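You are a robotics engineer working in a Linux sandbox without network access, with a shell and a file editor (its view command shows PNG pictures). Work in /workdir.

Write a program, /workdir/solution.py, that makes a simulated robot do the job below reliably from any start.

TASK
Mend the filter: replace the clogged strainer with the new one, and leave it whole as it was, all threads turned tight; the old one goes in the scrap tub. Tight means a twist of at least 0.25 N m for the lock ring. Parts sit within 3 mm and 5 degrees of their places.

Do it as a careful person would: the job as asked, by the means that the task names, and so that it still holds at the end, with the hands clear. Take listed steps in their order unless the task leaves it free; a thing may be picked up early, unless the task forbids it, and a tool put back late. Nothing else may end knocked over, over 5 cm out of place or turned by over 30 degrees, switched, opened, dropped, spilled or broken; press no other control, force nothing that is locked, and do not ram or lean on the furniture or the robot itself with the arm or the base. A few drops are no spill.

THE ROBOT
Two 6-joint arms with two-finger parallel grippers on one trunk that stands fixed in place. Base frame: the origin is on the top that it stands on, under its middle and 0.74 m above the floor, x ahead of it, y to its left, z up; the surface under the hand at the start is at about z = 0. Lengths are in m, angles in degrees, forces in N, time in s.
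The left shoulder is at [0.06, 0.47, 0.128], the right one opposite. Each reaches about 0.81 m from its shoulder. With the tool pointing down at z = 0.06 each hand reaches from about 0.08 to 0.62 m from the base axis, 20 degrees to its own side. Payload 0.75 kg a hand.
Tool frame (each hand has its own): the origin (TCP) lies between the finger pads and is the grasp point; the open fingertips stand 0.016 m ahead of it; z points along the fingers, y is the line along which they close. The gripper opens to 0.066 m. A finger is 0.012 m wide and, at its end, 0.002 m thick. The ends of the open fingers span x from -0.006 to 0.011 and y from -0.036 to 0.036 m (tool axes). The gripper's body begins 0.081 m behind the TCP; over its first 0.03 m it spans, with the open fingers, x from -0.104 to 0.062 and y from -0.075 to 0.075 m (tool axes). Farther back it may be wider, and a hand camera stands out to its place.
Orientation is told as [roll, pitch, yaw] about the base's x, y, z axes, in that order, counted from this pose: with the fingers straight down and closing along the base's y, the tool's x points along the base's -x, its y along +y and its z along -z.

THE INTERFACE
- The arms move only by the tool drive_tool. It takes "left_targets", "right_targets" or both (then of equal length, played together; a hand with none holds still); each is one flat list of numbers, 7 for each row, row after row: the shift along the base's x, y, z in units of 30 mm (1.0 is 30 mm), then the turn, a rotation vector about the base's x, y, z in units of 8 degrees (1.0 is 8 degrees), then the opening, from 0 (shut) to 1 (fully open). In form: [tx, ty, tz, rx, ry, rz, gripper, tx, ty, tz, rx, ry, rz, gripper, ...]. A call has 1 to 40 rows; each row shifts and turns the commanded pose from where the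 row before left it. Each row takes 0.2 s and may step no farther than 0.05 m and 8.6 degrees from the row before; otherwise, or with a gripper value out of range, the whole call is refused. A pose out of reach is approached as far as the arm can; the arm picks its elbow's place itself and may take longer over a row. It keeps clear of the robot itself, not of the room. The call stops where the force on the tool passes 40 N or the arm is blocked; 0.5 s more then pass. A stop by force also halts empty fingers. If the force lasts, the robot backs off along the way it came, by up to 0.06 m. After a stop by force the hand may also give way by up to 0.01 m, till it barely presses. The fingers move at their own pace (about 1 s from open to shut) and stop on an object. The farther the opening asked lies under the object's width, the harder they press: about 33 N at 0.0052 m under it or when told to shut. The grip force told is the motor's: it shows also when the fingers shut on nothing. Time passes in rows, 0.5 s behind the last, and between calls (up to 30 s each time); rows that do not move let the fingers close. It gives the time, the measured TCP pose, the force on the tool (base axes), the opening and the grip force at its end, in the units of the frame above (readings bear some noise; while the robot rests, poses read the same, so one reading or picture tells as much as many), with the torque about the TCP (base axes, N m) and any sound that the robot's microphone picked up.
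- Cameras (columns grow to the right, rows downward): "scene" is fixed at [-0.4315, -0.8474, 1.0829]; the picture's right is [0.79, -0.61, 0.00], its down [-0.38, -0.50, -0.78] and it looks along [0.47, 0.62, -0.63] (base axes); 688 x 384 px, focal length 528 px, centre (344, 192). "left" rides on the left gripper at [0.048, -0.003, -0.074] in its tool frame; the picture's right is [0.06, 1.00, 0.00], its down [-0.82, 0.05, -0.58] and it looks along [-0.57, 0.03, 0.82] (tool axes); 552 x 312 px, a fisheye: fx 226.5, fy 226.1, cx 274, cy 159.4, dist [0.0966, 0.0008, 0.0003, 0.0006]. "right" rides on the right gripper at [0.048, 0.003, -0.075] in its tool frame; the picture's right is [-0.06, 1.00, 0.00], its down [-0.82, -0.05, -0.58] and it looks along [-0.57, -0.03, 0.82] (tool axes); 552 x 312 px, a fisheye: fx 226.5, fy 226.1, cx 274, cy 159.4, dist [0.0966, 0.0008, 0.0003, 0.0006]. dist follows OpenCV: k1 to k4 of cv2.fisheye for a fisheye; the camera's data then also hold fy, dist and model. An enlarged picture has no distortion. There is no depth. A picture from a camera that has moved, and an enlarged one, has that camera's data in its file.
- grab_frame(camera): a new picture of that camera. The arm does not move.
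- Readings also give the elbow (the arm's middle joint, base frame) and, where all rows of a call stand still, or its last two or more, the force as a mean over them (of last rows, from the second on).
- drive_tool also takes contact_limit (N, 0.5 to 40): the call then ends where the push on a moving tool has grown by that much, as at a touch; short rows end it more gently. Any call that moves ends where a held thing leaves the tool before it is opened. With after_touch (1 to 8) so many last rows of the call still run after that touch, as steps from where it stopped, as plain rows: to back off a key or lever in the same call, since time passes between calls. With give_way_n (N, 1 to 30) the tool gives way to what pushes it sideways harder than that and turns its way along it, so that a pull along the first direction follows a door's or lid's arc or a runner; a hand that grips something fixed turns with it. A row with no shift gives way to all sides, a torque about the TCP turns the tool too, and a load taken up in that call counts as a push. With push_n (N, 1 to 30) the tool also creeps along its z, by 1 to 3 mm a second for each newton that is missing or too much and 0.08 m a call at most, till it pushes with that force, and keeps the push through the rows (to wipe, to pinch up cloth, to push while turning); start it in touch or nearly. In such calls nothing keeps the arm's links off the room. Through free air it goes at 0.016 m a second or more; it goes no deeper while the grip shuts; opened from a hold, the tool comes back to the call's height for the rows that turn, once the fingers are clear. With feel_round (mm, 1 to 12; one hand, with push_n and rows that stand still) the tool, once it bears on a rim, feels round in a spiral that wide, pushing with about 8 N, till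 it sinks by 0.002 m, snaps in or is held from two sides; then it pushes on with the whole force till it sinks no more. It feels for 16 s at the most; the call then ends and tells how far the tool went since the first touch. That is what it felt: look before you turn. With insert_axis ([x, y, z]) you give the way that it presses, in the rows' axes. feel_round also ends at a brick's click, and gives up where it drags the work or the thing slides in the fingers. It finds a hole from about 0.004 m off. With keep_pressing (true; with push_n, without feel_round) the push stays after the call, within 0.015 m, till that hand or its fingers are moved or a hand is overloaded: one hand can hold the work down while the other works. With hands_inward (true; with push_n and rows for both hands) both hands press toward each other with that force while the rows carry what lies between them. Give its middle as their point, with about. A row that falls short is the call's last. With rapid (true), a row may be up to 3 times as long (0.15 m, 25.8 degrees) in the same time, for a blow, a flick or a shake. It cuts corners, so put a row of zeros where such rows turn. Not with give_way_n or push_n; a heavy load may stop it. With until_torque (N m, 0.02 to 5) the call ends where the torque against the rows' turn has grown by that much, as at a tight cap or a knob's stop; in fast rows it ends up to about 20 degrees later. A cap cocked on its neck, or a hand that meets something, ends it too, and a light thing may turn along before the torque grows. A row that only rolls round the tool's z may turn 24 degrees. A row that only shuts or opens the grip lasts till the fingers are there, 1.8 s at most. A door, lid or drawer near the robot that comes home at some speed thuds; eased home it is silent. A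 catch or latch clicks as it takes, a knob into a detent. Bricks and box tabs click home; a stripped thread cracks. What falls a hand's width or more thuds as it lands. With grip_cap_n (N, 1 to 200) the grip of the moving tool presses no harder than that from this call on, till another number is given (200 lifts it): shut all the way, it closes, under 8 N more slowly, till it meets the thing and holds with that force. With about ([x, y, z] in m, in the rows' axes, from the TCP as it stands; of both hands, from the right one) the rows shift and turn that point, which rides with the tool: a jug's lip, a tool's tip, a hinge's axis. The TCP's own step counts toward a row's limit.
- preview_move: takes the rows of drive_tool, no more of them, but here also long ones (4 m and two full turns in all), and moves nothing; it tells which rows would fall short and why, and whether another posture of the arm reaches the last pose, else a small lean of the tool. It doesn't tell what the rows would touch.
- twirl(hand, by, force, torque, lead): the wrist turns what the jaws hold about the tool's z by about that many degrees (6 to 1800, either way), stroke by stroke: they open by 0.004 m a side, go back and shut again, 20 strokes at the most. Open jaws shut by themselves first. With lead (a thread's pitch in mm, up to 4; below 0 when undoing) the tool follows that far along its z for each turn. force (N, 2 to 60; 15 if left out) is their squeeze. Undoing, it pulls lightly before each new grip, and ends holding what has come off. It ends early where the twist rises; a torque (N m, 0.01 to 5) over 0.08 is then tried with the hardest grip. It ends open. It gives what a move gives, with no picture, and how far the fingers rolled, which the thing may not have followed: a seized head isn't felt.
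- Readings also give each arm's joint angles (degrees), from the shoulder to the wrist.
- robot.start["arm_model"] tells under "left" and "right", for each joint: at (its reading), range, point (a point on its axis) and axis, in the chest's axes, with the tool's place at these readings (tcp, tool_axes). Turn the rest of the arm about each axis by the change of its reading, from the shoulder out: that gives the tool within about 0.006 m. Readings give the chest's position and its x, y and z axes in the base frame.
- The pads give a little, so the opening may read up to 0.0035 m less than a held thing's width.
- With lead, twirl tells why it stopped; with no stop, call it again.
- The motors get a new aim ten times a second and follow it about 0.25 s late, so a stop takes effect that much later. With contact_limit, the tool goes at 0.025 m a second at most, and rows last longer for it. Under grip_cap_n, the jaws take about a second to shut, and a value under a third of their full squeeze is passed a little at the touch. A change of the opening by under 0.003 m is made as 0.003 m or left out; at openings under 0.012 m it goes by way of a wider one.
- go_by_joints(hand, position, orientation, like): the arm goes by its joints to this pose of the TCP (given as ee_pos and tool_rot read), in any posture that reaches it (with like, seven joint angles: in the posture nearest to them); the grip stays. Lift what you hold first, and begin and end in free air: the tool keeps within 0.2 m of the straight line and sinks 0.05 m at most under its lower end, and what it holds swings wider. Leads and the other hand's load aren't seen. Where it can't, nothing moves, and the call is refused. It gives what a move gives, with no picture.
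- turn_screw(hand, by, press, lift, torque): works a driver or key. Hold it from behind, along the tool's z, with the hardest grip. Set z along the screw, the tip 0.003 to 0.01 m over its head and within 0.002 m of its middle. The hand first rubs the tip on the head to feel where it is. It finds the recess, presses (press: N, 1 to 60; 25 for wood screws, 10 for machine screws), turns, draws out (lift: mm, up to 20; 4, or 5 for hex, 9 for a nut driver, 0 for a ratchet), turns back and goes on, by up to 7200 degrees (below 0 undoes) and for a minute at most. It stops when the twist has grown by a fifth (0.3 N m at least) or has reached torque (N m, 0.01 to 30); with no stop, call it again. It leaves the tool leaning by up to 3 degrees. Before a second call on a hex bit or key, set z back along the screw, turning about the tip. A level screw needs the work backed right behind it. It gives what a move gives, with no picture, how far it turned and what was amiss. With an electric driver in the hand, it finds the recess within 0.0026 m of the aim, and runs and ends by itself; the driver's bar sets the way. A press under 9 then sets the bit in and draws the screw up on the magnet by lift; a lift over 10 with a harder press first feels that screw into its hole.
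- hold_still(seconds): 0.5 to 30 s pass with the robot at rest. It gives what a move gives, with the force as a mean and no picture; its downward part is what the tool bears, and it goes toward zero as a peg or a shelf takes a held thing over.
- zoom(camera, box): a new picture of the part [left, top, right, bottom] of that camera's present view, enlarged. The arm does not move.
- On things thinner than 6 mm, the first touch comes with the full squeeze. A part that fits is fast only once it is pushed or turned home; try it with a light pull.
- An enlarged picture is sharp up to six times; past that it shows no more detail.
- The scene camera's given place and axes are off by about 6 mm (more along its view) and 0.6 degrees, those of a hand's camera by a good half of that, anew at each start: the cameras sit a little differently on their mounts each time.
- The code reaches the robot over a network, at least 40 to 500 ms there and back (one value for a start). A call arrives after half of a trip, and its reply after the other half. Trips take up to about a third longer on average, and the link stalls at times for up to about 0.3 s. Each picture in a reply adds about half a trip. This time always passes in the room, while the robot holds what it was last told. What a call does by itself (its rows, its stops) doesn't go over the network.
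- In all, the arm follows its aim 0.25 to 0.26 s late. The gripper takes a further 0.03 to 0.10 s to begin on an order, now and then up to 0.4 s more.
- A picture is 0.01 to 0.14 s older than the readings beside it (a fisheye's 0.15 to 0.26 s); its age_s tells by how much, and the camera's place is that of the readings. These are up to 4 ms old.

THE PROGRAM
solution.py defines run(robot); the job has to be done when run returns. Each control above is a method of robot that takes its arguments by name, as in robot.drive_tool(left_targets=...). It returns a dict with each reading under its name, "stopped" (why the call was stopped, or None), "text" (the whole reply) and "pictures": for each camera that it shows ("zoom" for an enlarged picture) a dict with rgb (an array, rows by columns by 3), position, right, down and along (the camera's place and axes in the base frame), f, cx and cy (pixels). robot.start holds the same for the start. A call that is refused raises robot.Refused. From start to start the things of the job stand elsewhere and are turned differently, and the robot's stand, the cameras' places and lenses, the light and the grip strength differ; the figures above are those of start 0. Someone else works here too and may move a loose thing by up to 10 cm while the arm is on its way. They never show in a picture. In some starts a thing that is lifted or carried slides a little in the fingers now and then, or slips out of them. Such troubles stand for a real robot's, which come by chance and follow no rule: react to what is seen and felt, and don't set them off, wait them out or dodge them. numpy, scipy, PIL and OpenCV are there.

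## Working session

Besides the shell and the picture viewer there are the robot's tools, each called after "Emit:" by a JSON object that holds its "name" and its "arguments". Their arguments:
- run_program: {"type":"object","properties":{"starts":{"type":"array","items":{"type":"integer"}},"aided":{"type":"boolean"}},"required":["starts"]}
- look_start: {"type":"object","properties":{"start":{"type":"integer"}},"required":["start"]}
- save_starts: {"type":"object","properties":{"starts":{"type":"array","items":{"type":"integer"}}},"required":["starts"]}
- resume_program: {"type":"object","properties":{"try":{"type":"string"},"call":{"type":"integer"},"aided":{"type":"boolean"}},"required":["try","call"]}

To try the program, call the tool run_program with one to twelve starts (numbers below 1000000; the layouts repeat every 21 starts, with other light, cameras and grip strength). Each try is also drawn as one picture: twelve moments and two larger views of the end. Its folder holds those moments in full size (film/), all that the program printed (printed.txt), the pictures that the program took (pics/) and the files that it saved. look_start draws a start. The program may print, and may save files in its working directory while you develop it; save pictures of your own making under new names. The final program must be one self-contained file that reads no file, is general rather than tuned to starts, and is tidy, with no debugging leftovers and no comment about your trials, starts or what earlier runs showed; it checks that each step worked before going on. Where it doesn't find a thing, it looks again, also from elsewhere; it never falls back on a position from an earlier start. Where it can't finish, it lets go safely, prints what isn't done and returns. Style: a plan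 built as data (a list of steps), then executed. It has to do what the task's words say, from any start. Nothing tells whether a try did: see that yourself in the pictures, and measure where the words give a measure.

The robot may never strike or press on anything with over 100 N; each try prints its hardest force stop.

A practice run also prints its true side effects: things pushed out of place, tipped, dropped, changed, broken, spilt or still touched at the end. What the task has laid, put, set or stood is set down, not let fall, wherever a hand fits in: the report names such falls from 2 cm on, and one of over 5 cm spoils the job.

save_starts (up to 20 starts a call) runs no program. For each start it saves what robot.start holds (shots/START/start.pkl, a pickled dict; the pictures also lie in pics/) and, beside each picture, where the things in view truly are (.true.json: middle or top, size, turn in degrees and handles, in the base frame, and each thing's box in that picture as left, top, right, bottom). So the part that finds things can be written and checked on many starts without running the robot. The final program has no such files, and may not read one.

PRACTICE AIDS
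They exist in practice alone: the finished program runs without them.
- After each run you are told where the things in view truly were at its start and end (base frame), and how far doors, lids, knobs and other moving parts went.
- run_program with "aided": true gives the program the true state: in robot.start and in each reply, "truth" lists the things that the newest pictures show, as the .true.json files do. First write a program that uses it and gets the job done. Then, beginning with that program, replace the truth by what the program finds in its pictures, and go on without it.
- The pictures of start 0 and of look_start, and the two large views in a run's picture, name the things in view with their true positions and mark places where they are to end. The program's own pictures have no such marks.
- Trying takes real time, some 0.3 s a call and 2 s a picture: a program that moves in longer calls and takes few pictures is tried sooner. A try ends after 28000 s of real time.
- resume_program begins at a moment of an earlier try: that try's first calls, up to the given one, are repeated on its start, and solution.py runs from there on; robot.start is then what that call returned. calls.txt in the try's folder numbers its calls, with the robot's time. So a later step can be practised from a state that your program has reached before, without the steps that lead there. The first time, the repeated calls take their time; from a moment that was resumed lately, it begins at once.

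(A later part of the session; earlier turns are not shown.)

```bash
cd /workdir; ls; ls src dev; wc -l src/*
```

```text
__pycache__
dev
old
pics
runs
shots
solution.py
src
start0
w
dev:
all.py
base.py
build.sh
cfg.sh
dbg.py
e1.py
e10.py
e11.py
e12.py
e13.py
e15.py
e16.py
e2.py
e3.py
e4.py
e5.py
e6.py
e7.py
e8.py
e9.py
ed.py
f.py
full.py
g.json
last.sh
lg.sh
m.py
mont.py
off.py
shapes.py
shp.py
shp6.py
sv.py
tru.py
vis.py

src:
1geo.py
2shapes.py
2zparts.py
3sight.py
4arm.py
5cell.py
6job.py
  141 src/1geo.py
  132 src/2shapes.py
   25 src/2zparts.py
  290 src/3sight.py
  295 src/4arm.py
  195 src/5cell.py
  595 src/6job.py
 1673 total
```

```bash
cd /workdir; cat src/6job.py
```

```text
# ------------------------------------------------------------------------------------- the job

STANDOFF, HOVER, PLAY, FIRST_LIFT = 55 * MM, 12 * MM, 18 * MM, 22 * MM
SPINS = [frame(turn=UP * angle * DEG) for angle in range(0, 360, 15)]
IN_HAND, SLID = doubt(2, 0.4, 2, 1, 3), doubt(3, 0.3, 5, 0.7, 6)
SETTLED, SHIFTED = doubt(1.5, 1.5, 3, 1.5, 1.5), doubt(6, 6, 4, 3, 3, 3)
LID_HEIGHT = 116.2 * MM
RING_NEARLY_TIGHT, RING_FREE, RING_HANGING = 103.1 * MM, 110.8 * MM, -14.1 * MM
RISE_PER_RADIAN = 3 * MM / (2 * np.pi)
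RING_WIDTH = 58.7 * MM
# Twists in N m, beyond what it takes to run the ring along its thread.
SEATED, TIGHT, FIRM, BINDING = 0.1, 0.28, 0.36, 0.45
STROKES = 24
TRIES = 5

# How a part is held: its width there, the height at which the pads lie, the squeeze in N, and
# how far over its seat it is let go.
Grip = namedtuple("Grip", "width height force release")
# Where a part goes: the holder, the part's possible poses in the holder's frame, how far it
# must rise to come free, and by how much its middle may be off.
Seat = namedtuple("Seat", "holder poses depth slack")


def flat(span, height=0.0):
    return [frame(UP * height, UP * angle * DEG) for angle in range(0, span, 6)]


def on_side(span, height, dip=0.0):
    return [pose @ frame(turn=(0, 90 * DEG + dip, 0)) for pose in flat(span, height)]


def furnish(cell):
    """Tell the cell what things there are, how they fit together and how to search for them."""
    standing, loose = doubt(25, 25), doubt(0.8, 0.8, 1, 0.7, 0.7)
    cell.add("trunk", [TRUNK])
    cell.add("canister", [CANISTER], search=Search(
        [[(KNOB, LID_HEIGHT, ["red"])], [(CANISTER, 0, ["black", "hole"])]], [np.eye(4)], standing))
    cell.add("valves", [VALVES], "canister")
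    cell.add("board", [PLATE], search=Search(
        [[(PLATE, 0, ["slate", "black", "bore", "hole"])]], flat(90), doubt(25, 25, 0, 0, 0, 6), 4))
    cell.add("wide socket", [WIDE_SOCKET], "board", (60, 60, 0))
    cell.add("narrow socket", [NARROW_SOCKET], "board", (60, -60, 0))
    cell.add("stub", [STUB], "board", (-55, 55, 0))
    cell.add("tub", [TUB_FLOOR, *TUB_WALLS], search=Search(
        [[(TUB_MOUTH, 0, ["yellow"])]], flat(180), doubt(25, 25, 0, 0, 0, 6)))
    strainer_rests = [frame(UP * 6 * MM)] + on_side(180, 19 * MM)
    cell.add("new strainer", [NEW_STRAINER], search=Search(
        [[(NEW_STRAINER, 0, ["white", "mesh", "grey"])]], strainer_rests, doubt(25, 25, 4)))
    cell.add("old strainer", [OLD_STRAINER], "canister", (0, 0, 12), loose, Search(
        [[(OLD_STRAINER, 0, ["dirt"])]], strainer_rests, doubt(25, 25, 4)))
    cell.add("sheath", [SHEATH], "canister", (0, 0, 40), loose, Search(
        [[(SHEATH, 0, ["black", "hole"])]], on_side(360, 15 * MM, -4 * DEG), standing))
    cell.add("lid", [LID], "canister", (0, 0, 116.2), doubt(0.2, 0.2, 0.2), Search(
        [[(KNOB, 0, ["red"]), (LID, 0, ["blue", "grey", "mesh", "bore"]), (ROD, 0, ["grey", "mesh", "white"])]],
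        on_side(360, 32 * MM), standing))
    cell.add("ring", [RING], "lid", (0, 0, -14.4), doubt(0.2, 0.2, 0.5))
    cell.add("magnet", [KNOB, ROD], "lid", spread=doubt(0, 0, 0.3))
    cell.unseen = {cell.things["trunk"], cell.things["valves"]}


def grasp_pose(height, lean):
    """The tool in a part's frame, its pads at this height of the part's axis."""
    return tool_pose(UP * height, 0.0, lean * DEG) @ frame(-PAD)


def backed(tool, way=STANDOFF):
    return tool @ frame(-UP * way)


def end_for_end(part):
    return frame(UP * part.box[:, 2].max(), (0, np.pi, 0))


GRIPS = {
    "lid": Grip(42.4 * MM, 49 * MM, 25, -1.5 * MM),
    "sheath": Grip(24 * MM, 107 * MM, 20, 0.5 * MM),
    "old strainer": Grip(36.7 * MM, 115 * MM, 20, 2 * MM),
    "new strainer": Grip(36.7 * MM, 115 * MM, 20, 2 * MM),
}
BENEATH = {"lid": "sheath", "sheath": "old strainer"}
LEANS = {25: 0.0, 35: 0.3, 15: 0.3, 5: 1.0, 75: 1.0, 85: 1.2, 65: 1.5, 50: 2.0}  # with their costs
TUB_POSES = [frame(UP * 23 * MM, UP * angle) @ frame(turn=(0, 90 * DEG, 0)) @ frame(-UP * 66 * MM)
             for angle in (0, np.pi)]
BOARD_POSES = [frame((x * MM, y * MM, 9 * MM)) for x, y in product((-65, -10), (-65, -10))]
SEATS = {
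    ("lid", "canister"): Seat("canister", [frame(UP * LID_HEIGHT)], 100 * MM, 3 * MM),
    ("sheath", "canister"): Seat("canister", [frame(UP * 40 * MM)], 92 * MM, 3 * MM),
    ("old strainer", "canister"): Seat("canister", [frame(UP * 12 * MM)], 104 * MM, 3 * MM),
    ("new strainer", "canister"): Seat("canister", [frame(UP * 12 * MM)], 104 * MM, 3 * MM),
    ("lid", "narrow socket"): Seat("narrow socket", [frame(UP * 75.2 * MM)], 45 * MM, 10 * MM),
    ("sheath", "wide socket"): Seat("wide socket", [frame(UP * 9 * MM)], 45 * MM, 10 * MM),
    ("old strainer", "tub"): Seat("tub", TUB_POSES, 110 * MM, 50 * MM),
    ("new strainer", "board"): Seat("board", BOARD_POSES, 20 * MM, 15 * MM),
}


class Job:
    """The actions that the plan is made of; each one looks before it acts and checks afterwards."""

    def __init__(self, robot):
        self.cell = Cell(robot)
        furnish(self.cell)
        self.belief, self.things = self.cell.belief, self.cell.things
        self.left, self.right = self.cell.arms.values()
        self.canister, self.lid, self.ring = (self.things[name] for name in ("canister", "lid", "ring"))
        self.ways_out, self.running_torques = {}, [0.12]

    # Knowing where things are

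    def calibrate(self, side):
        """Learn from the picture of its own fingers how a hand's camera sits."""
        arm = self.cell.arms[side]
        for place in LOOKOUTS[side]:
            self.cell.travel(arm, lookout(*place))
            if self.cell.match(arm, self.cell.picture(arm), arm.fingers, PLAIN, 8) > PLAIN:
                return
        raise Trouble(f"the {side} camera does not show its own fingers")

    def survey(self, side, *names):
        """Find the things that stand free, where they were or else anywhere."""
        arm = self.cell.arms[side]
        for thing in map(self.things.get, names):
            if thing.parent is None:
                self.cell.travel(arm, lookout(*LOOKOUTS[side][0]))
                if thing in self.cell.missing or not self.cell.look(arm, thing, good=SURE):
                    self.cell.find(arm, thing)
        self.withdraw(side)

    def expect(self, arm, thing):
        """Look at a thing close by, and at what it stands on; a part that is gone from there is lost."""
        ground = thing.lineage()[-1]
        heads = dict.fromkeys([ground, thing])
        if self.cell.look(arm, *heads, around=[thing]):
            return
        for head in heads:
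            self.belief.loosen(head.name, SHIFTED)
        if self.cell.look(arm, *heads, good=(LIKELY + SURE) / 2, around=[thing]):
            return
        if thing is not ground:
            self.cell.missing.add(thing)
            if not self.cell.look(arm, ground, good=(LIKELY + SURE) / 2):
                self.cell.missing.discard(thing)
        raise Trouble(f"the {thing.name} is not where it was")

    def seat_in(self, part, seat, pose):
        spread = SETTLED if upright(pose) else LYING / 2
        part.put(pose, spread, self.things[seat.holder], part.box[:, 2].mean())
        if part is self.lid:
            height = RING_FREE - LID_HEIGHT if seat.holder == "canister" else RING_HANGING
            self.ring.put(frame(UP * height), doubt(0.5, 0.5, 2), part)

    def sits(self, part, seat):
        middle, holder = part.box.mean(0), self.things[seat.holder]
        misses = [carry(part.pose(), middle) - carry(holder.pose() @ pose, middle) for pose in seat.poses]
        return not isinstance(part.parent, Arm) and length(np.array(misses)).min() < seat.slack

    def retrace(self, part):
        """Look for a lost part: in its seats first, then everywhere."""
        for (name, holder), seat in SEATS.items():
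            if name == part.name and holder != "board":
                arm = self.right if "socket" in holder else self.left
                self.cell.travel(arm, lookout(*LOOKOUTS[arm.side][0]))
                self.seat_in(part, seat, seat.poses[0])
                self.cell.missing.discard(part)
                if self.cell.look(arm, part, good=SURE):
                    return
                self.cell.missing.add(part)
        if part is self.lid:
            self.ring.put(frame(), doubt(0.5, 0.5, 16), part)
        self.cell.find(self.left if part.name == "old strainer" else self.right, part)

    # Choosing how to hold

    def station(self, arm, grasp, poses, depth, opening, part, holder=None):
        """The cost and the pose of the handiest way round to have a held part at one of the poses."""
        options = []
        for pose, spin in product(poses, SPINS):
            tool = pose @ spin @ grasp
            stops = [backed(tool), tool, moved(tool, UP * depth)]
            options.append((arm.awkwardness(*stops), pose @ spin, stops))
        hand, load = hand_cloud(opening), carry(inverse(part.pose()), self.cell.outlines(part))
        own = self.cell.family(part)
        fitting = self.cell.family(holder) if holder is self.canister else holder.lineage() if holder else []
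        around_hand, around_load = self.cell.obstacles(arm, own), self.cell.obstacles(arm, own + fitting)
        best = np.inf, None
        for cost, pose, (off, on, up) in sorted(options, key=lambda option: option[0]):
            if cost >= best[0]:
                break
            hands = np.vstack([carry(tool, hand) for tool in (off, backed(on, STANDOFF / 2), on, up)])
            gaps = clearances(hands, around_hand)
            if holder:
                loads = np.vstack([carry(pose, load) + UP * rise for rise in (2 * MM, depth / 2, depth)])
                gaps = np.r_[gaps, clearances(loads, around_load)[1:]]
            cost += (((ROOM - gaps) / (10 * MM)) ** 2).sum() if gaps.min() > 0.5 * MM else np.inf
            best = min(best, (cost, pose), key=lambda option: option[0])
        return best

    def seat_station(self, arm, grasp, part, seat):
        holder = self.things[seat.holder]
        poses = [holder.pose() @ pose for pose in seat.poses]
        return self.station(arm, grasp, poses, seat.depth + HOVER, GRIPS[part.name].width + PLAY, part, holder)

    def depth_of(self, part):
        """How far a part must rise from where it is to be free."""
        seat = part.parent and SEATS[part.name, part.parent.name]
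        return seat.depth + HOVER if seat else 50 * MM

    def choose_grasp(self, arm, part, seat):
        """The tool in the part's frame that suits best both where the part is and where it goes.

        A strainer may be taken by either end; the second pose is that in the part's frame once
        the held end counts as its top.
        """
        grip, best = GRIPS[part.name], (np.inf, None, None)
        ends = [np.eye(4)] + [end_for_end(part)] * ("strainer" in part.name and not upright(part.pose()))
        for lean, cost in LEANS.items():
            grasp = grasp_pose(grip.height, lean)
            if cost < best[0]:
                cost += self.seat_station(arm, grasp, part, seat)[0]
            for end in ends if cost < best[0] else ():
                more, pose = self.station(arm, grasp, [part.pose() @ end], self.depth_of(part),
                                          grip.width + PLAY, part)
                if cost + more < best[0]:
                    best = cost + more, inverse(part.pose()) @ pose @ grasp, grasp
        return best[1:] if best[0] < np.inf else None

    # Taking hold

    def reach(self, arm, thing, grasp, opening):
        """Bring the open fingers round a thing, to a pose in its frame."""
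        def tool_at(way):
            return backed(thing.pose() @ grasp, way)

        self.cell.travel(arm, tool_at(STANDOFF))
        arm.set_fingers(opening)
        for _ in range(3):
            self.expect(arm, thing)
            if length(gap(arm.pose(), tool_at(STANDOFF))[:3]) < 5 * MM:
                break
            self.cell.travel(arm, tool_at(STANDOFF), speed=0.015)
        self.ways_out[arm] = arm.pose()
        for way in (25 * MM, 0.0):
            arm.go(tool_at(way), speed=0.015)
            self.expect(arm, thing)
            arm.settle(tool_at(way), PAD)
        state(arm, "reached", tool_at(0))

    def grips(self, arm, width):
        return -4 * MM < arm.opening - width < 2.5 * MM

    def clasp(self, arm, width, force):
        if arm.set_fingers(0.0, grip_cap_n=force):
            arm.set_fingers(0.0)
        if not self.grips(arm, width):
            raise Trouble(f"the {arm.side} fingers did not close on a width of {width / MM:.0f} mm")

    def leave(self, arm):
        """Go back out the way the hand came in."""
        if arm in self.ways_out:
            arm.go(self.ways_out[arm], speed=0.015, free=not self.cell.family(arm))
            del self.ways_out[arm]

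    def let_go(self, arm, opening):
        arm.set_fingers(opening)
        self.ways_out[arm] = backed(arm.pose())
        self.leave(arm)

    def take(self, arm, part, seat):
        """Pick a part up and lift it clear."""
        grip, depth, origin = GRIPS[part.name], self.depth_of(part), part.parent
        grasp = self.choose_grasp(arm, part, seat)
        if not grasp:
            raise Trouble(f"no way to hold the {part.name}")
        in_part, in_turned_part = grasp
        self.reach(arm, part, in_part, grip.width + PLAY)
        self.clasp(arm, grip.width, grip.force)
        held = inverse(arm.pose()) @ part.pose() @ in_part @ inverse(in_turned_part)
        pinch, axis = carry(held, UP * grip.height), held[:3, 2]
        held = moved(held, pinch * (0, -1, 0), swing(axis, unit(axis * (1, 0, 1))), about=pinch)
        part.put(held, IN_HAND, arm, grip.height)
        self.ways_out[arm] = moved(arm.pose(), UP * depth)
        if origin is self.canister and part.name in BENEATH:
            self.draw_out(arm, part, self.things[BENEATH[part.name]])
        self.leave(arm)

    def draw_out(self, arm, part, beneath):
        """Lift a part out of the canister alone; if it will not come so, put it back."""
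        start = arm.pose()
        raised = moved(start, UP * FIRST_LIFT)
        shaken = [moved(raised, 3 * MM * level(angle * DEG)) for angle in (0, 120, 240)]
        for _ in range(3):
            arm.go(raised, *shaken, raised, speed=0.008)
            state(arm, "lifted", raised)
            if part is self.lid and not self.ring_hangs(arm, gap(start, arm.pose())[2]):
                break
            if not self.clings(beneath, arm, start):
                arm.go(self.ways_out[arm], speed=0.012)
                if not self.clings(beneath, arm, start):
                    return
        arm.go(start, speed=0.008)
        arm.drive([], rest=20, push_n=GRIPS[part.name].force, insert_axis=[0, 0, -1])
        seat = SEATS[part.name, "canister"]
        self.seat_in(part, seat, seat.poses[0])
        self.let_go(arm, GRIPS[part.name].width + PLAY)
        raise Trouble(f"the {part.name} does not come out alone")

    def seems_raised(self, viewer, thing, *rises):
        """Whether a picture shows a thing off its expected height by one of these rises."""
        family = self.cell.family(thing.parent)
        view, merits = self.cell.picture(viewer, self.cell.outlines(thing.parent, self.canister)), []
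        for rise in (0.0, *rises):
            thing.nudge(rise)
            merits.append(self.cell.match(viewer, view, family, np.inf, 1))
            thing.nudge(-rise)
        say("raised?", thing.name, np.round(merits, 2))
        return max(merits) > merits[0] + 0.03

    def ring_hangs(self, arm, lift):
        """Whether the ring hangs from the lifted lid, rather than holding on to the canister."""
        self.ring.put(frame(UP * RING_HANGING), doubt(0.3, 0.3, 1), self.lid)
        on_thread = RING_FREE - LID_HEIGHT - RING_HANGING
        return not self.seems_raised(arm, self.ring, on_thread, on_thread - lift)

    def clings(self, thing, arm, start):
        """Whether a thing in the canister has risen along with the hand."""
        return thing.parent is self.canister and self.seems_raised(
            self.cell.other(arm), thing, gap(start, arm.pose())[2])

    # Setting down

    def watch(self, arm, part, holder, slide):
        """Measure a held part and what it goes into; whether both show.

        Over the canister, which the part often hides, the other hand's camera helps from the side.
        """
        if not self.grips(arm, GRIPS[part.name].width):
            raise Trouble(f"the {part.name} has left the fingers")
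        heads, seen = (part, holder.lineage()[-1]), []
        self.belief.loosen(part.name, slide)
        self.belief.loosen(heads[1].name, NUDGE)
        for viewer in [arm] + [self.cell.other(arm)] * (holder is self.canister):
            view = self.cell.picture(viewer, self.cell.outlines(part, holder))
            seen.append([self.cell.match(viewer, view, self.cell.family(head), LIKELY, 6) > LIKELY
                         for head in heads])
        return np.any(seen, axis=0).all()

    def set_down(self, arm, part, seat):
        holder, grip = self.things[seat.holder], GRIPS[part.name]
        pose = self.seat_station(arm, inverse(part.pose()) @ arm.pose(), part, seat)[1]
        if pose is None:
            raise Trouble(f"no way to bring the {part.name} to the {holder.name}")
        seated = inverse(holder.pose()) @ pose
        foot = UP * carry(inverse(part.pose()), self.cell.outlines(part))[:, 2].min()

        def tool_at(rise):
            return moved(holder.pose() @ seated, UP * rise) @ inverse(part.pose()) @ arm.pose()

        def miss(rise):
            return carry(part.pose(), foot) - carry(holder.pose() @ seated, foot) - UP * rise

        def correct(rise, tries):
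            arm.settle(tool_at(rise), carry(inverse(arm.pose()) @ part.pose(), foot), tries)

        self.cell.travel(arm, tool_at(seat.depth + HOVER + 5 * MM))
        rise = seat.depth + 6 * MM
        for slide in (SLID, SLID / 3, SLID / 3, SLID / 3, SLID / 3):
            if not self.watch(arm, part, holder, slide):
                raise Trouble(f"the {part.name} is not seen over the {holder.name}")
            state(arm, f"hover {(miss(rise) / MM).round(1)}"); relative(part, holder)
            if length(miss(rise) * (1, 1, 0.5)) < 2 * MM:
                break
            if length(miss(rise)) > 5 * MM:
                arm.go(tool_at(rise), speed=0.01)
            correct(rise, 2)
        self.ways_out[arm] = moved(arm.pose(), UP * 6 * MM)
        for rise in (seat.depth - 7 * MM, 45 * MM, 15 * MM, grip.release):
            if rise < seat.depth - 6 * MM:
                arm.go(tool_at(rise), speed=0.01)
                self.watch(arm, part, holder, SLID / 4)
                state(arm, f"rise {rise / MM:.0f} {(miss(rise) / MM).round(1)}"); relative(part, holder)
                if miss(rise)[2] > 4 * MM:
                    correct(rise, 1)
                if miss(rise)[2] > 5 * MM:
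                    raise Trouble(f"the {part.name} does not go down into the {holder.name}")
        correct(grip.release, 2)
        state(arm, f"release {(miss(0) / MM).round(1)}")
        self.seat_in(part, seat, seated)
        self.let_go(arm, grip.width + PLAY)

    def bring(self, arm, part, seat):
        """Bring a part to a seat and see that it sits there."""
        if part.parent is not arm:
            self.take(arm, part, seat)
        self.set_down(arm, part, seat)
        self.expect(arm, part)
        if not self.sits(part, seat):
            raise Trouble(f"the {part.name} does not sit right in the {seat.holder}")

    def move(self, side, name, holder):
        """Move a part; one that has strayed out of the hand's reach, the other hand puts in the canister."""
        arm, part, seat = self.cell.arms[side], self.things[name], SEATS[name, holder]
        helper, strayed = self.cell.other(arm), part.parent is None and not self.sits(part, seat)
        if part.parent is helper or strayed and not self.choose_grasp(arm, part, seat):
            self.withdraw(side)
            self.bring(helper, part, SEATS[name, "canister"])
            self.withdraw(helper.side)
        if not self.sits(part, seat):
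            self.bring(arm, part, seat)

    def stand_up(self, side, name):
        """Stand a lying strainer on the board, where it can be taken from above."""
        arm, part, seat = self.cell.arms[side], self.things[name], SEATS[name, "board"]
        lying = part.parent is None and not upright(part.pose())
        if part.parent is arm or lying and self.choose_grasp(arm, part, seat):
            self.bring(arm, part, seat)

    def withdraw(self, side):
        self.cell.travel(self.cell.arms[side], lookout(*RESTS[side]))

    # The lock ring

    def ring_height(self):
        return (inverse(self.canister.pose()) @ self.ring.pose())[2, 3]

    def over_ring(self, facing):
        return tool_pose(self.canister.point(self.ring_height() + 12 * MM), facing) @ frame(-PAD)

    def set_hands(self):
        """One hand holds the canister, the other straddles the ring; returns its span of facings."""
        grasp = grasp_pose(83 * MM, 85) @ frame(UP * 2 * MM)
        pose = self.station(self.right, grasp, [self.canister.pose()], 0.0, FULL_OPENING, self.canister)[1]
        if pose is None:
            raise Trouble("no room to hold the canister")
        self.reach(self.right, self.canister, inverse(self.canister.pose()) @ pose @ grasp, FULL_OPENING)
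        self.clasp(self.right, 57.6 * MM, 200)
        low = heading(-self.right.pose()[:3, 2]) + 48 * DEG
        high = min(low + 140 * DEG, self.left.bearing(self.canister.point()) + 155 * DEG)
        self.reach(self.left, self.canister, inverse(self.canister.pose()) @ self.over_ring(low), FULL_OPENING)
        return low, high

    def clear_hands(self):
        self.let_go(self.left, FULL_OPENING)
        self.let_go(self.right, FULL_OPENING)

    def grip_ring(self, facing):
        self.left.set_fingers(FULL_OPENING)
        self.left.go(self.over_ring(facing))
        self.belief.loosen("ring", doubt(0, 0, 1))
        self.expect(self.left, self.canister)
        self.left.settle(self.over_ring(facing), PAD, tries=2)
        self.clasp(self.left, RING_WIDTH, 200)
        state(self.left, f"gripped, ring {self.ring_height() / MM:.1f}", self.over_ring(facing))

    def turn_ring(self, angle, draw, speed, **options):
        """Turn the gripped ring along its thread, the hand's aim `draw` higher.

        Returns the stop, if any, and by how much more than the thread's lead the ring has risen.
        """
        arm, gripped, holding = self.left, self.left.pose(), self.right.pose()
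        drawn = moved(gripped, UP * draw)
        goal = moved(drawn, UP * RISE_PER_RADIAN * angle, -drawn[:3, 2] * angle, carry(drawn, PAD))
        stop = arm.drive(arm.route([drawn, goal], speed), free=False, **options)
        way = gap(gripped, arm.pose()) - gap(holding, self.right.pose())
        state(arm, f"turned {way[5] / DEG:.1f} rose {way[2] / MM:.1f} twist {self.twist():.2f} R {self.right.torque[2]}", goal)
        self.ring.nudge(min(RISE_PER_RADIAN * way[5], RING_FREE - self.ring_height()))
        if not self.grips(arm, RING_WIDTH):
            raise Trouble("the lock ring has left the fingers")
        return stop, way[2] - RISE_PER_RADIAN * way[5]

    def twist(self):
        return abs(self.left.torque[2]) - np.median(self.running_torques)

    def undo_ring(self):
        """Break the ring loose in short turns, then run it up till a light pull lifts it off its thread."""
        if self.lid.parent is not self.canister:
            return
        (low, high), loose = self.set_hands(), False
        for _ in range(STROKES):
            self.grip_ring(low)
            if self.ring_height() > RING_FREE - 2.5 * MM:
                if self.turn_ring(high - low, 8 * MM, 0.025, until_torque=BINDING)[1] > 3.5 * MM:
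                    self.ring.nudge(RING_FREE - self.ring_height())
                    self.clear_hands()
                    return
            elif loose:
                self.left.check(self.turn_ring(high - low, 1 * MM, 0.03)[0])
                self.running_torques.append(abs(self.left.torque[2]))
            else:
                self.turn_ring(12 * DEG, 0.0, 0.008)
                loose = self.twist() < SEATED
        raise Trouble("the lock ring does not come undone")

    def seat_ring(self, span):
        """Turn the gripped ring on in steps, small ones once it resists; returns the greatest twist.

        Fingers that slip roll off the ring, so only a few small steps are made in one grip.
        """
        twists = [0.0]
        while span > 0 and twists[-1] < FIRM and sum(twist > SEATED for twist in twists) < 7:
            step = 2.2 * DEG if max(twists[-3:]) > SEATED else 6 * DEG
            self.turn_ring(-step, 0.0, 0.015)
            twists.append(self.twist())
            span -= step
        return max(twists)

    def tighten_ring(self):
        """Run the ring down its thread and draw it tight; a ring that binds higher up is backed off."""
        (low, high), twists, stops = self.set_hands(), [], [None]
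        for _ in range(STROKES):
            self.grip_ring(high)
            owed = (self.ring_height() - RING_NEARLY_TIGHT) / RISE_PER_RADIAN
            if owed < 45 * DEG:
                twists.append(self.seat_ring(high - low))
                if twists[-1] > FIRM or sum(twist > TIGHT for twist in twists) > 2:
                    self.clear_hands()
                    return
            else:
                stops.append(self.turn_ring(-min(owed, high - low), -1 * MM, 0.025, until_torque=BINDING)[0])
                if all(stops[-2:]):
                    self.grip_ring(low)
                    self.turn_ring(high - low, 3 * MM, 0.025, until_torque=BINDING)
        raise Trouble("the lock ring does not get tight")

    # When something went wrong

    def free(self, arm):
        """Bring a hand out of the work; it keeps a part that it still holds."""
        arm.call("hold_still", seconds=1)
        for part in self.cell.family(arm)[:1]:
            if not self.grips(arm, GRIPS[part.name].width):
                self.cell.missing.add(part)
        if not self.cell.family(arm):
            arm.set_fingers(max(arm.opening + PLAY, 45 * MM))
        self.leave(arm)
        self.withdraw(arm.side)

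    def recover(self):
        """Clear the hands and see anew where everything is."""
        self.free(self.left)
        self.free(self.right)
        self.survey("left", "canister", *["tub"] * (len(self.cell.family(self.things["tub"])) == 1))
        self.survey("right", "board")
        for name in GRIPS:
            part = self.things[name]
            if part in self.cell.missing and part.parent:
                self.retrace(part)
                self.withdraw("left")
            elif not part.parent:
                self.survey("left" if name == "old strainer" else "right", name)


Step = namedtuple("Step", "title actions")

PLAN = [
    Step("find the things", [
        (Job.calibrate, "right"), (Job.survey, "right", "board", "new strainer"),
        (Job.calibrate, "left"), (Job.survey, "left", "canister", "tub")]),
    Step("undo the ring and take off the lid with the magnet", [
        (Job.undo_ring,), (Job.withdraw, "left"), (Job.stand_up, "right", "new strainer"),
        (Job.move, "right", "lid", "narrow socket")]),
    Step("take out the sheath", [(Job.move, "right", "sheath", "wide socket")]),
    Step("lay the clogged strainer in the tub", [
        (Job.move, "left", "old strainer", "tub"), (Job.withdraw, "left")]),
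    Step("put the new strainer in", [
        (Job.stand_up, "right", "new strainer"), (Job.move, "right", "new strainer", "canister")]),
    Step("put the sheath back", [(Job.move, "right", "sheath", "canister")]),
    Step("put the lid back with the magnet", [(Job.move, "right", "lid", "canister")]),
    Step("tighten the ring", [(Job.tighten_ring,)]),
    Step("clear the hands", [(Job.withdraw, "left"), (Job.withdraw, "right")]),
]


def attempt(job, step):
    """Whether the step worked, at once or after clearing the hands and looking again."""
    for tried in range(TRIES):
        try:
            if tried:
                job.recover()
            for action, *arguments in step.actions:
                action(job, *arguments)
            return True
        except (Trouble, job.cell.robot.Refused) as trouble:
            print(f"Trying to {step.title}: {trouble}")
    return False


def run(robot):
    job = Job(robot)
    for index, step in enumerate(PLAN):
        if not attempt(job, step):
            print("Not done:", "; ".join(step.title for step in PLAN[index:]))
            return
    print("The filter is mended.")
```

```bash
cd /workdir; cat src/1geo.py src/2shapes.py src/2zparts.py
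```

```text
"""Replace the strainer of a magnetic filter with two arms and their hand cameras.

Poses are 4 x 4 matrices in the base frame, in metres and radians; outlines of parts are in mm.
"""
from collections import namedtuple
from itertools import combinations, product

import cv2
import numpy as np
from scipy.spatial import ConvexHull
from scipy.spatial.transform import Rotation

MM = 0.001
DEG = np.pi / 180
UP = np.array([0.0, 0.0, 1.0])
TOOL_DOWN = np.diag([-1.0, 1.0, -1.0, 1.0])


class Trouble(Exception):
    """A step did not work."""


# ------------------------------------------------------------------------------------ geometry

def frame(place=(0, 0, 0), turn=(0, 0, 0)):
    """The pose at a place, turned by a rotation vector."""
    pose = np.eye(4)
    pose[:3, :3] = cv2.Rodrigues(np.array(turn, float))[0]
    pose[:3, 3] = place
    return pose


def inverse(pose):
    back = np.eye(4)
    back[:3, :3] = pose[:3, :3].T
    back[:3, 3] = -pose[:3, :3].T @ pose[:3, 3]
    return back


def carry(pose, points):
    return np.asarray(points, float) @ pose[:3, :3].T + pose[:3, 3]


def gap(start, end):
    """The shift and the rotation vector, in base axes, that lead from one pose to another."""
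    turn = Rotation.from_matrix(end[:3, :3] @ start[:3, :3].T).as_rotvec()
    return np.r_[end[:3, 3] - start[:3, 3], turn]


def moved(pose, shift=(0, 0, 0), turn=(0, 0, 0), about=None):
    """The pose turned about a point (its own origin by default) and shifted, in base axes."""
    about = pose[:3, 3] if about is None else np.asarray(about)
    return frame(about + shift, turn) @ frame(-about) @ pose


def length(vector):
    return np.linalg.norm(vector, axis=-1)


def unit(vector):
    return vector / (length(vector)[..., None] + 1e-12)


def swing(start, end):
    """The smallest rotation vector that turns one direction into another."""
    normal = np.cross(start, end)
    return unit(normal) * np.arctan2(length(normal), np.dot(start, end))


def heading(vector):
    return np.arctan2(vector[1], vector[0])


def wrapped(angle):
    return (angle + np.pi) % (2 * np.pi) - np.pi


def level(angle):
    return np.array([np.cos(angle), np.sin(angle), 0.0])


def upright(pose):
    return abs(pose[2, 2]) > 0.7


def tool_pose(place, facing, lean=0.0):
    """Fingers down, the camera looking towards `facing`, the fingertips leaning that way."""
    return frame(place, UP * facing) @ frame(turn=(0, -lean, 0)) @ TOOL_DOWN


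def doubt(*sizes):
    """The spread of a pose: along its x, y and z in mm, then about them in degrees."""
    return np.pad(sizes, (0, 6 - len(sizes))) * np.repeat([MM, DEG], 3)


class Belief:
    """A joint Gaussian estimate of named groups of unknowns, each kept in units of its spread."""

    def __init__(self):
        self.mean, self.cov = np.zeros(0), np.zeros((0, 0))
        self.slots, self.spread = {}, {}

    def reset(self, name, spread):
        if name not in self.slots:
            self.slots[name] = np.arange(len(spread)) + len(self.mean)
            self.mean = np.pad(self.mean, (0, len(spread)))
            self.cov = np.pad(self.cov, (0, len(spread)))
        self.spread[name] = np.array(spread, float)
        self.fade(name, 0.0)

    def fade(self, name, keep):
        """Keep only a share of what is known about a group."""
        slots = self.slots[name]
        self.mean[slots] *= keep
        self.cov[slots] *= keep
        self.cov[:, slots] *= keep
        self.cov[slots, slots] += 1 - keep ** 2

    def loosen(self, name, spread):
        """Allow that a group has changed by about this much."""
        free = self.spread[name] > 0
        slots = self.slots[name][free]
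        self.cov[slots, slots] += (spread[free] / self.spread[name][free]) ** 2

    def value(self, name, mean=None):
        return (self.mean if mean is None else mean)[self.slots[name]] * self.spread[name]

    def offset(self, name, mean=None):
        value = self.value(name, mean)
        return frame(value[:3], value[3:])

    def free(self, names):
        return np.concatenate([self.slots[n][self.spread[n] > 0] for n in dict.fromkeys(names)])

    def condition(self, slots, mean, cov):
        """Take over a new estimate of some unknowns and pass it on to the others."""
        old = self.cov[np.ix_(slots, slots)]
        gain = np.linalg.solve(old, self.cov[slots]).T
        self.mean = self.mean + gain @ (mean - self.mean[slots])
        self.cov = self.cov - gain @ (old - cov) @ gain.T
        self.cov = (self.cov + self.cov.T) / 2

# -------------------------------------------------------------------------------------- shapes

PAINTS = {
    "wood": (185, 150, 95), "red": (190, 25, 22), "blue": (15, 50, 135), "grey": (135, 135, 135),
    "black": (25, 23, 21), "white": (215, 210, 200), "mesh": (170, 168, 162), "bore": (80, 78, 74),
    "slate": (55, 66, 76), "hole": (12, 14, 16), "dirt": (95, 48, 20), "yellow": (175, 150, 32),
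}
PAINT_NAMES = list(PAINTS)
PAINT_COLOURS = np.array(list(PAINTS.values()), float)


def paint_codes(*names):
    return [PAINT_NAMES.index(name) for name in names]


def stepped(start, end, step=16 * MM):
    return np.linspace(start, end, int(length(end - start) / step) + 2)


class Lathe:
    """A solid of revolution about z, from rows of radius, height and the paint from there on."""

    def __init__(self, *rows):
        self.corners = np.array([row[:2] for row in rows], float) * MM
        paints = [rows[0][2]]
        for row in rows[1:-1]:
            paints.append(row[2] if len(row) > 2 else paints[-1])
        self.paints = np.array(paint_codes(*paints))
        self.start, self.end = self.corners[:-1], self.corners[1:]
        run = self.end - self.start
        self.flat = np.abs(run[:, 1]) < 1e-7
        self.slope = np.where(self.flat, 0, run[:, 0] / np.where(self.flat, 1, run[:, 1]))
        self.waist = self.start[:, 0] - self.slope * self.start[:, 1]
        self.low, self.high = np.minimum(self.start, self.end), np.maximum(self.start, self.end)
        radius, heights = self.corners[:, 0].max(), self.corners[:, 1]
        self.box = np.array([(x, y, z) for x in (-radius, radius) for y in (-radius, radius)
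                             for z in (heights.min(), heights.max())])
        self.cloud = np.array([r * level(angle) + z * UP for start, end in zip(self.start, self.end)
                               for r, z in stepped(start, end)[1:] for angle in np.arange(8) * 45 * DEG])

    def distance(self, points):
        """How far each point lies outside it, its hollows counted as filled."""
        out = length(points[:, None, :2]) - self.high[:, 0]
        up = np.maximum(self.low[:, 1] - points[:, 2:], points[:, 2:] - self.high[:, 1])
        return (np.hypot(out.clip(0), up.clip(0)) + np.maximum(out, up).clip(None, 0)).min(1)

    def hit(self, eye, rays):
        """The distance to the first face along each ray, and that face."""
        rise, girth = rays[:, 2:], self.waist + self.slope * eye[2]
        a = (rays[:, :2] ** 2).sum(1)[:, None] - (self.slope * rise) ** 2
        b = (rays[:, :2] @ eye[:2])[:, None] - self.slope * rise * girth
        with np.errstate(all="ignore"):
            root = np.sqrt(b * b - a * (eye[:2] @ eye[:2] - girth ** 2))
            wall = np.stack([(-b - root) / a, (-b + root) / a])
            z = eye[2] + wall * rise
            inside = (z >= self.low[:, 1]) & (z <= self.high[:, 1]) & (wall > 0)
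            wall = np.where(inside, wall, np.inf).min(0)
            disc = (self.start[:, 1] - eye[2]) / rise
            r = np.hypot(eye[0] + disc * rays[:, :1], eye[1] + disc * rays[:, 1:2])
            inside = (r >= self.low[:, 0]) & (r <= self.high[:, 0]) & (disc > 0)
        far = np.where(self.flat, np.where(inside, disc, np.inf), wall)
        return far.min(1), far.argmin(1)

    def edges(self, eye, spacing):
        """Points on its rims and on its contour as seen from the eye, with their tangents."""
        points, tangents = [], []
        for r, z in self.corners[self.corners[:, 0] > 0]:
            a = np.linspace(0, 2 * np.pi, max(16, int(2 * np.pi * r / spacing)), endpoint=False)
            points.append(np.c_[r * np.cos(a), r * np.sin(a), np.full(len(a), z)])
            tangents.append(np.c_[-np.sin(a), np.cos(a), np.zeros(len(a))])
        for i in np.flatnonzero(~self.flat):
            cosine = (self.waist[i] + self.slope[i] * eye[2]) / max(np.hypot(*eye[:2]), 1e-9)
            count = int(length(self.end[i] - self.start[i]) / spacing)
            if abs(cosine) < 1 and count:
                line = np.linspace(self.start[i], self.end[i], 2 * count + 1)[1::2]
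                for a in heading(eye) + np.array([1, -1]) * np.arccos(cosine):
                    points.append(line[:, :1] * level(a) + line[:, 1:] * UP)
                    tangents.append(np.tile(self.slope[i] * level(a) + UP, (count, 1)))
        return np.vstack(points), unit(np.vstack(tangents))


class Block:
    """A convex solid, from its corners and the pairs of corners whose edges show."""

    def __init__(self, corners, lines, paint):
        self.box, self.lines = np.array(corners, float) * MM, lines
        planes = ConvexHull(self.box).equations
        self.planes = planes[np.unique(planes.round(5), axis=0, return_index=True)[1]]
        self.paints = np.array(paint_codes(paint) * len(self.planes))
        self.cloud = np.vstack([self.box] + [stepped(*ends)[1:-1] for ends in combinations(self.box, 2)])

    def distance(self, points):
        return (points @ self.planes[:, :3].T + self.planes[:, 3]).max(1)

    def hit(self, eye, rays):
        facing = rays @ self.planes[:, :3].T
        with np.errstate(all="ignore"):
            far = -(self.planes[:, :3] @ eye + self.planes[:, 3]) / facing
        entry = np.where(facing < 0, far, -np.inf)
        first, last = entry.max(1), np.where(facing > 0, far, np.inf).min(1)
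        return np.where((first < last) & (first > 0), first, np.inf), entry.argmax(1)

    def edges(self, eye, spacing):
        points, tangents = [np.zeros((0, 3))], [np.zeros((0, 3))]
        for i, j in self.lines:
            count = max(1, int(length(self.box[j] - self.box[i]) / spacing))
            points.append(np.linspace(self.box[i], self.box[j], 2 * count + 1)[1::2])
            tangents.append(np.tile(self.box[j] - self.box[i], (count, 1)))
        return np.vstack(points), unit(np.vstack(tangents))


def cuboid(x, y, z, paint="black", shown=""):
    """A block between two values along each axis; its edges along the named axes show."""
    lines = [(i, i + bit) for axis, bit in zip("xyz", (4, 2, 1)) if axis in shown
             for i in range(8) if not i & bit]
    return Block(list(product(x, y, z)), lines, paint)


def finger_shapes(side):
    """One finger in tool axes, its inner face at y = 0: the tip, and the root behind it."""
    tip = [(7.8, 1.8, 16.5), (7.8, 0, 16.5), (-2.05, 0, 16.5), (-2.05, 1.8, 16.5)]
    middle = [(15.85, 20.4, -25), (12, 4, -25), (-16.95, 4, -25), (-16.95, 20.4, -25)]
    root = [(24, 34, -55), (24, 7, -55), (-28, 7, -55), (-28, 34, -55)]
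    return [Block([(x, side * y, z) for x, y, z in corners], lines, "black") for corners, lines
            in ((tip + middle, [(0, 1), (1, 2), (2, 6), (0, 4)]), (middle + root, []))]


FINGERS = {side: finger_shapes(side) for side in (1, -1)}
HAND = [cuboid((-28, 28), (-75, 75), (-111, -81)), cuboid((-28, 28), (-50, 50), (-81, -55)),
        cuboid((40, 62), (-15, 15), (-95, -69)), cuboid((-107, -65), (-22, 22), (-125, -82)),
        cuboid((-28, 28), (-36, 36), (-230, -111))]

CANISTER = Lathe((36, 0, "black"), (36, 5.8), (28.8, 11), (28.8, 100.7), (24.9, 100.7), (24.9, 114),
                 (23.8, 116), (21.9, 116), (19.7, 114.2, "hole"), (19.7, 12), (0, 12))
RING = Lathe((26.5, 17, "blue"), (26.5, 0), (29.6, 0), (29.6, 21), (22.2, 21), (22.2, 17))
LID = Lathe((0, 0, "grey"), (25, 0), (25, 3), (21.8, 3), (21.8, 38), (20.8, 39))
KNOB = Lathe((20, 39, "red"), (21.3, 39), (21.3, 51.6), (17.9, 55.8), (0, 55.8))
ROD = Lathe((0, -66.2, "grey"), (3.6, -66.2), (6.5, -63.5), (6.5, 0))
SHEATH = Lathe((0, 0, "black"), (7.7, 0), (11.4, 4), (11.4, 83.8), (12.3, 83.8), (14.8, 87.7), (14.8, 92),
               (17.9, 92), (17.9, 93.8), (16.6, 95.1), (12.4, 95.1), (12.4, 110), (9.7, 110),
               (7.7, 108, "hole"), (7.7, 10), (0, 10))
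NEW_STRAINER, OLD_STRAINER = (
    Lathe((15.4, 0, band), (16.9, 0), (18.5, 1.6), (18.5, 16), (17.8, 16, mesh), (17.8, 104, band),
          (18.5, 104), (18.5, 118.4), (16.9, 120), (15.4, 120, bore), (15.4, 0))
    for band, mesh, bore in (("white", "mesh", "bore"), ("dirt", "dirt", "hole")))
PLATE = cuboid((-100, 100), (-100, 100), (0, 9), "slate", "xy")
WIDE_SOCKET = Lathe((21, 9, "slate"), (21, 54), (15.6, 54), (12.6, 50.8, "hole"), (12.6, 9))
NARROW_SOCKET = Lathe((16.5, 9, "slate"), (16.5, 54), (11.3, 54), (8.3, 50.8, "hole"), (8.3, 9))
STUB = Lathe((13.3, 9, "slate"), (13.3, 20), (0, 20))
TUB_FLOOR = cuboid((-84, 84), (-54, 54), (0, 4), "yellow")
TUB_MOUTH = cuboid((-90, 90), (-60, 60), (46, 50), "yellow")
TUB_WALLS = [Block(carry(frame(turn=UP * quarter * 90 * DEG),
                         list(product((out - 3, out), (-half, half), (0, 50)))), [(5, 7)], "yellow")
             for quarter, (out, half) in enumerate([(90, 44), (60, 74)] * 2)]
VALVES = Lathe((72, 0, "wood"), (72, 55))
TRUNK = Lathe((45, 0, "black"), (45, 80), (20, 80), (20, 600))
```

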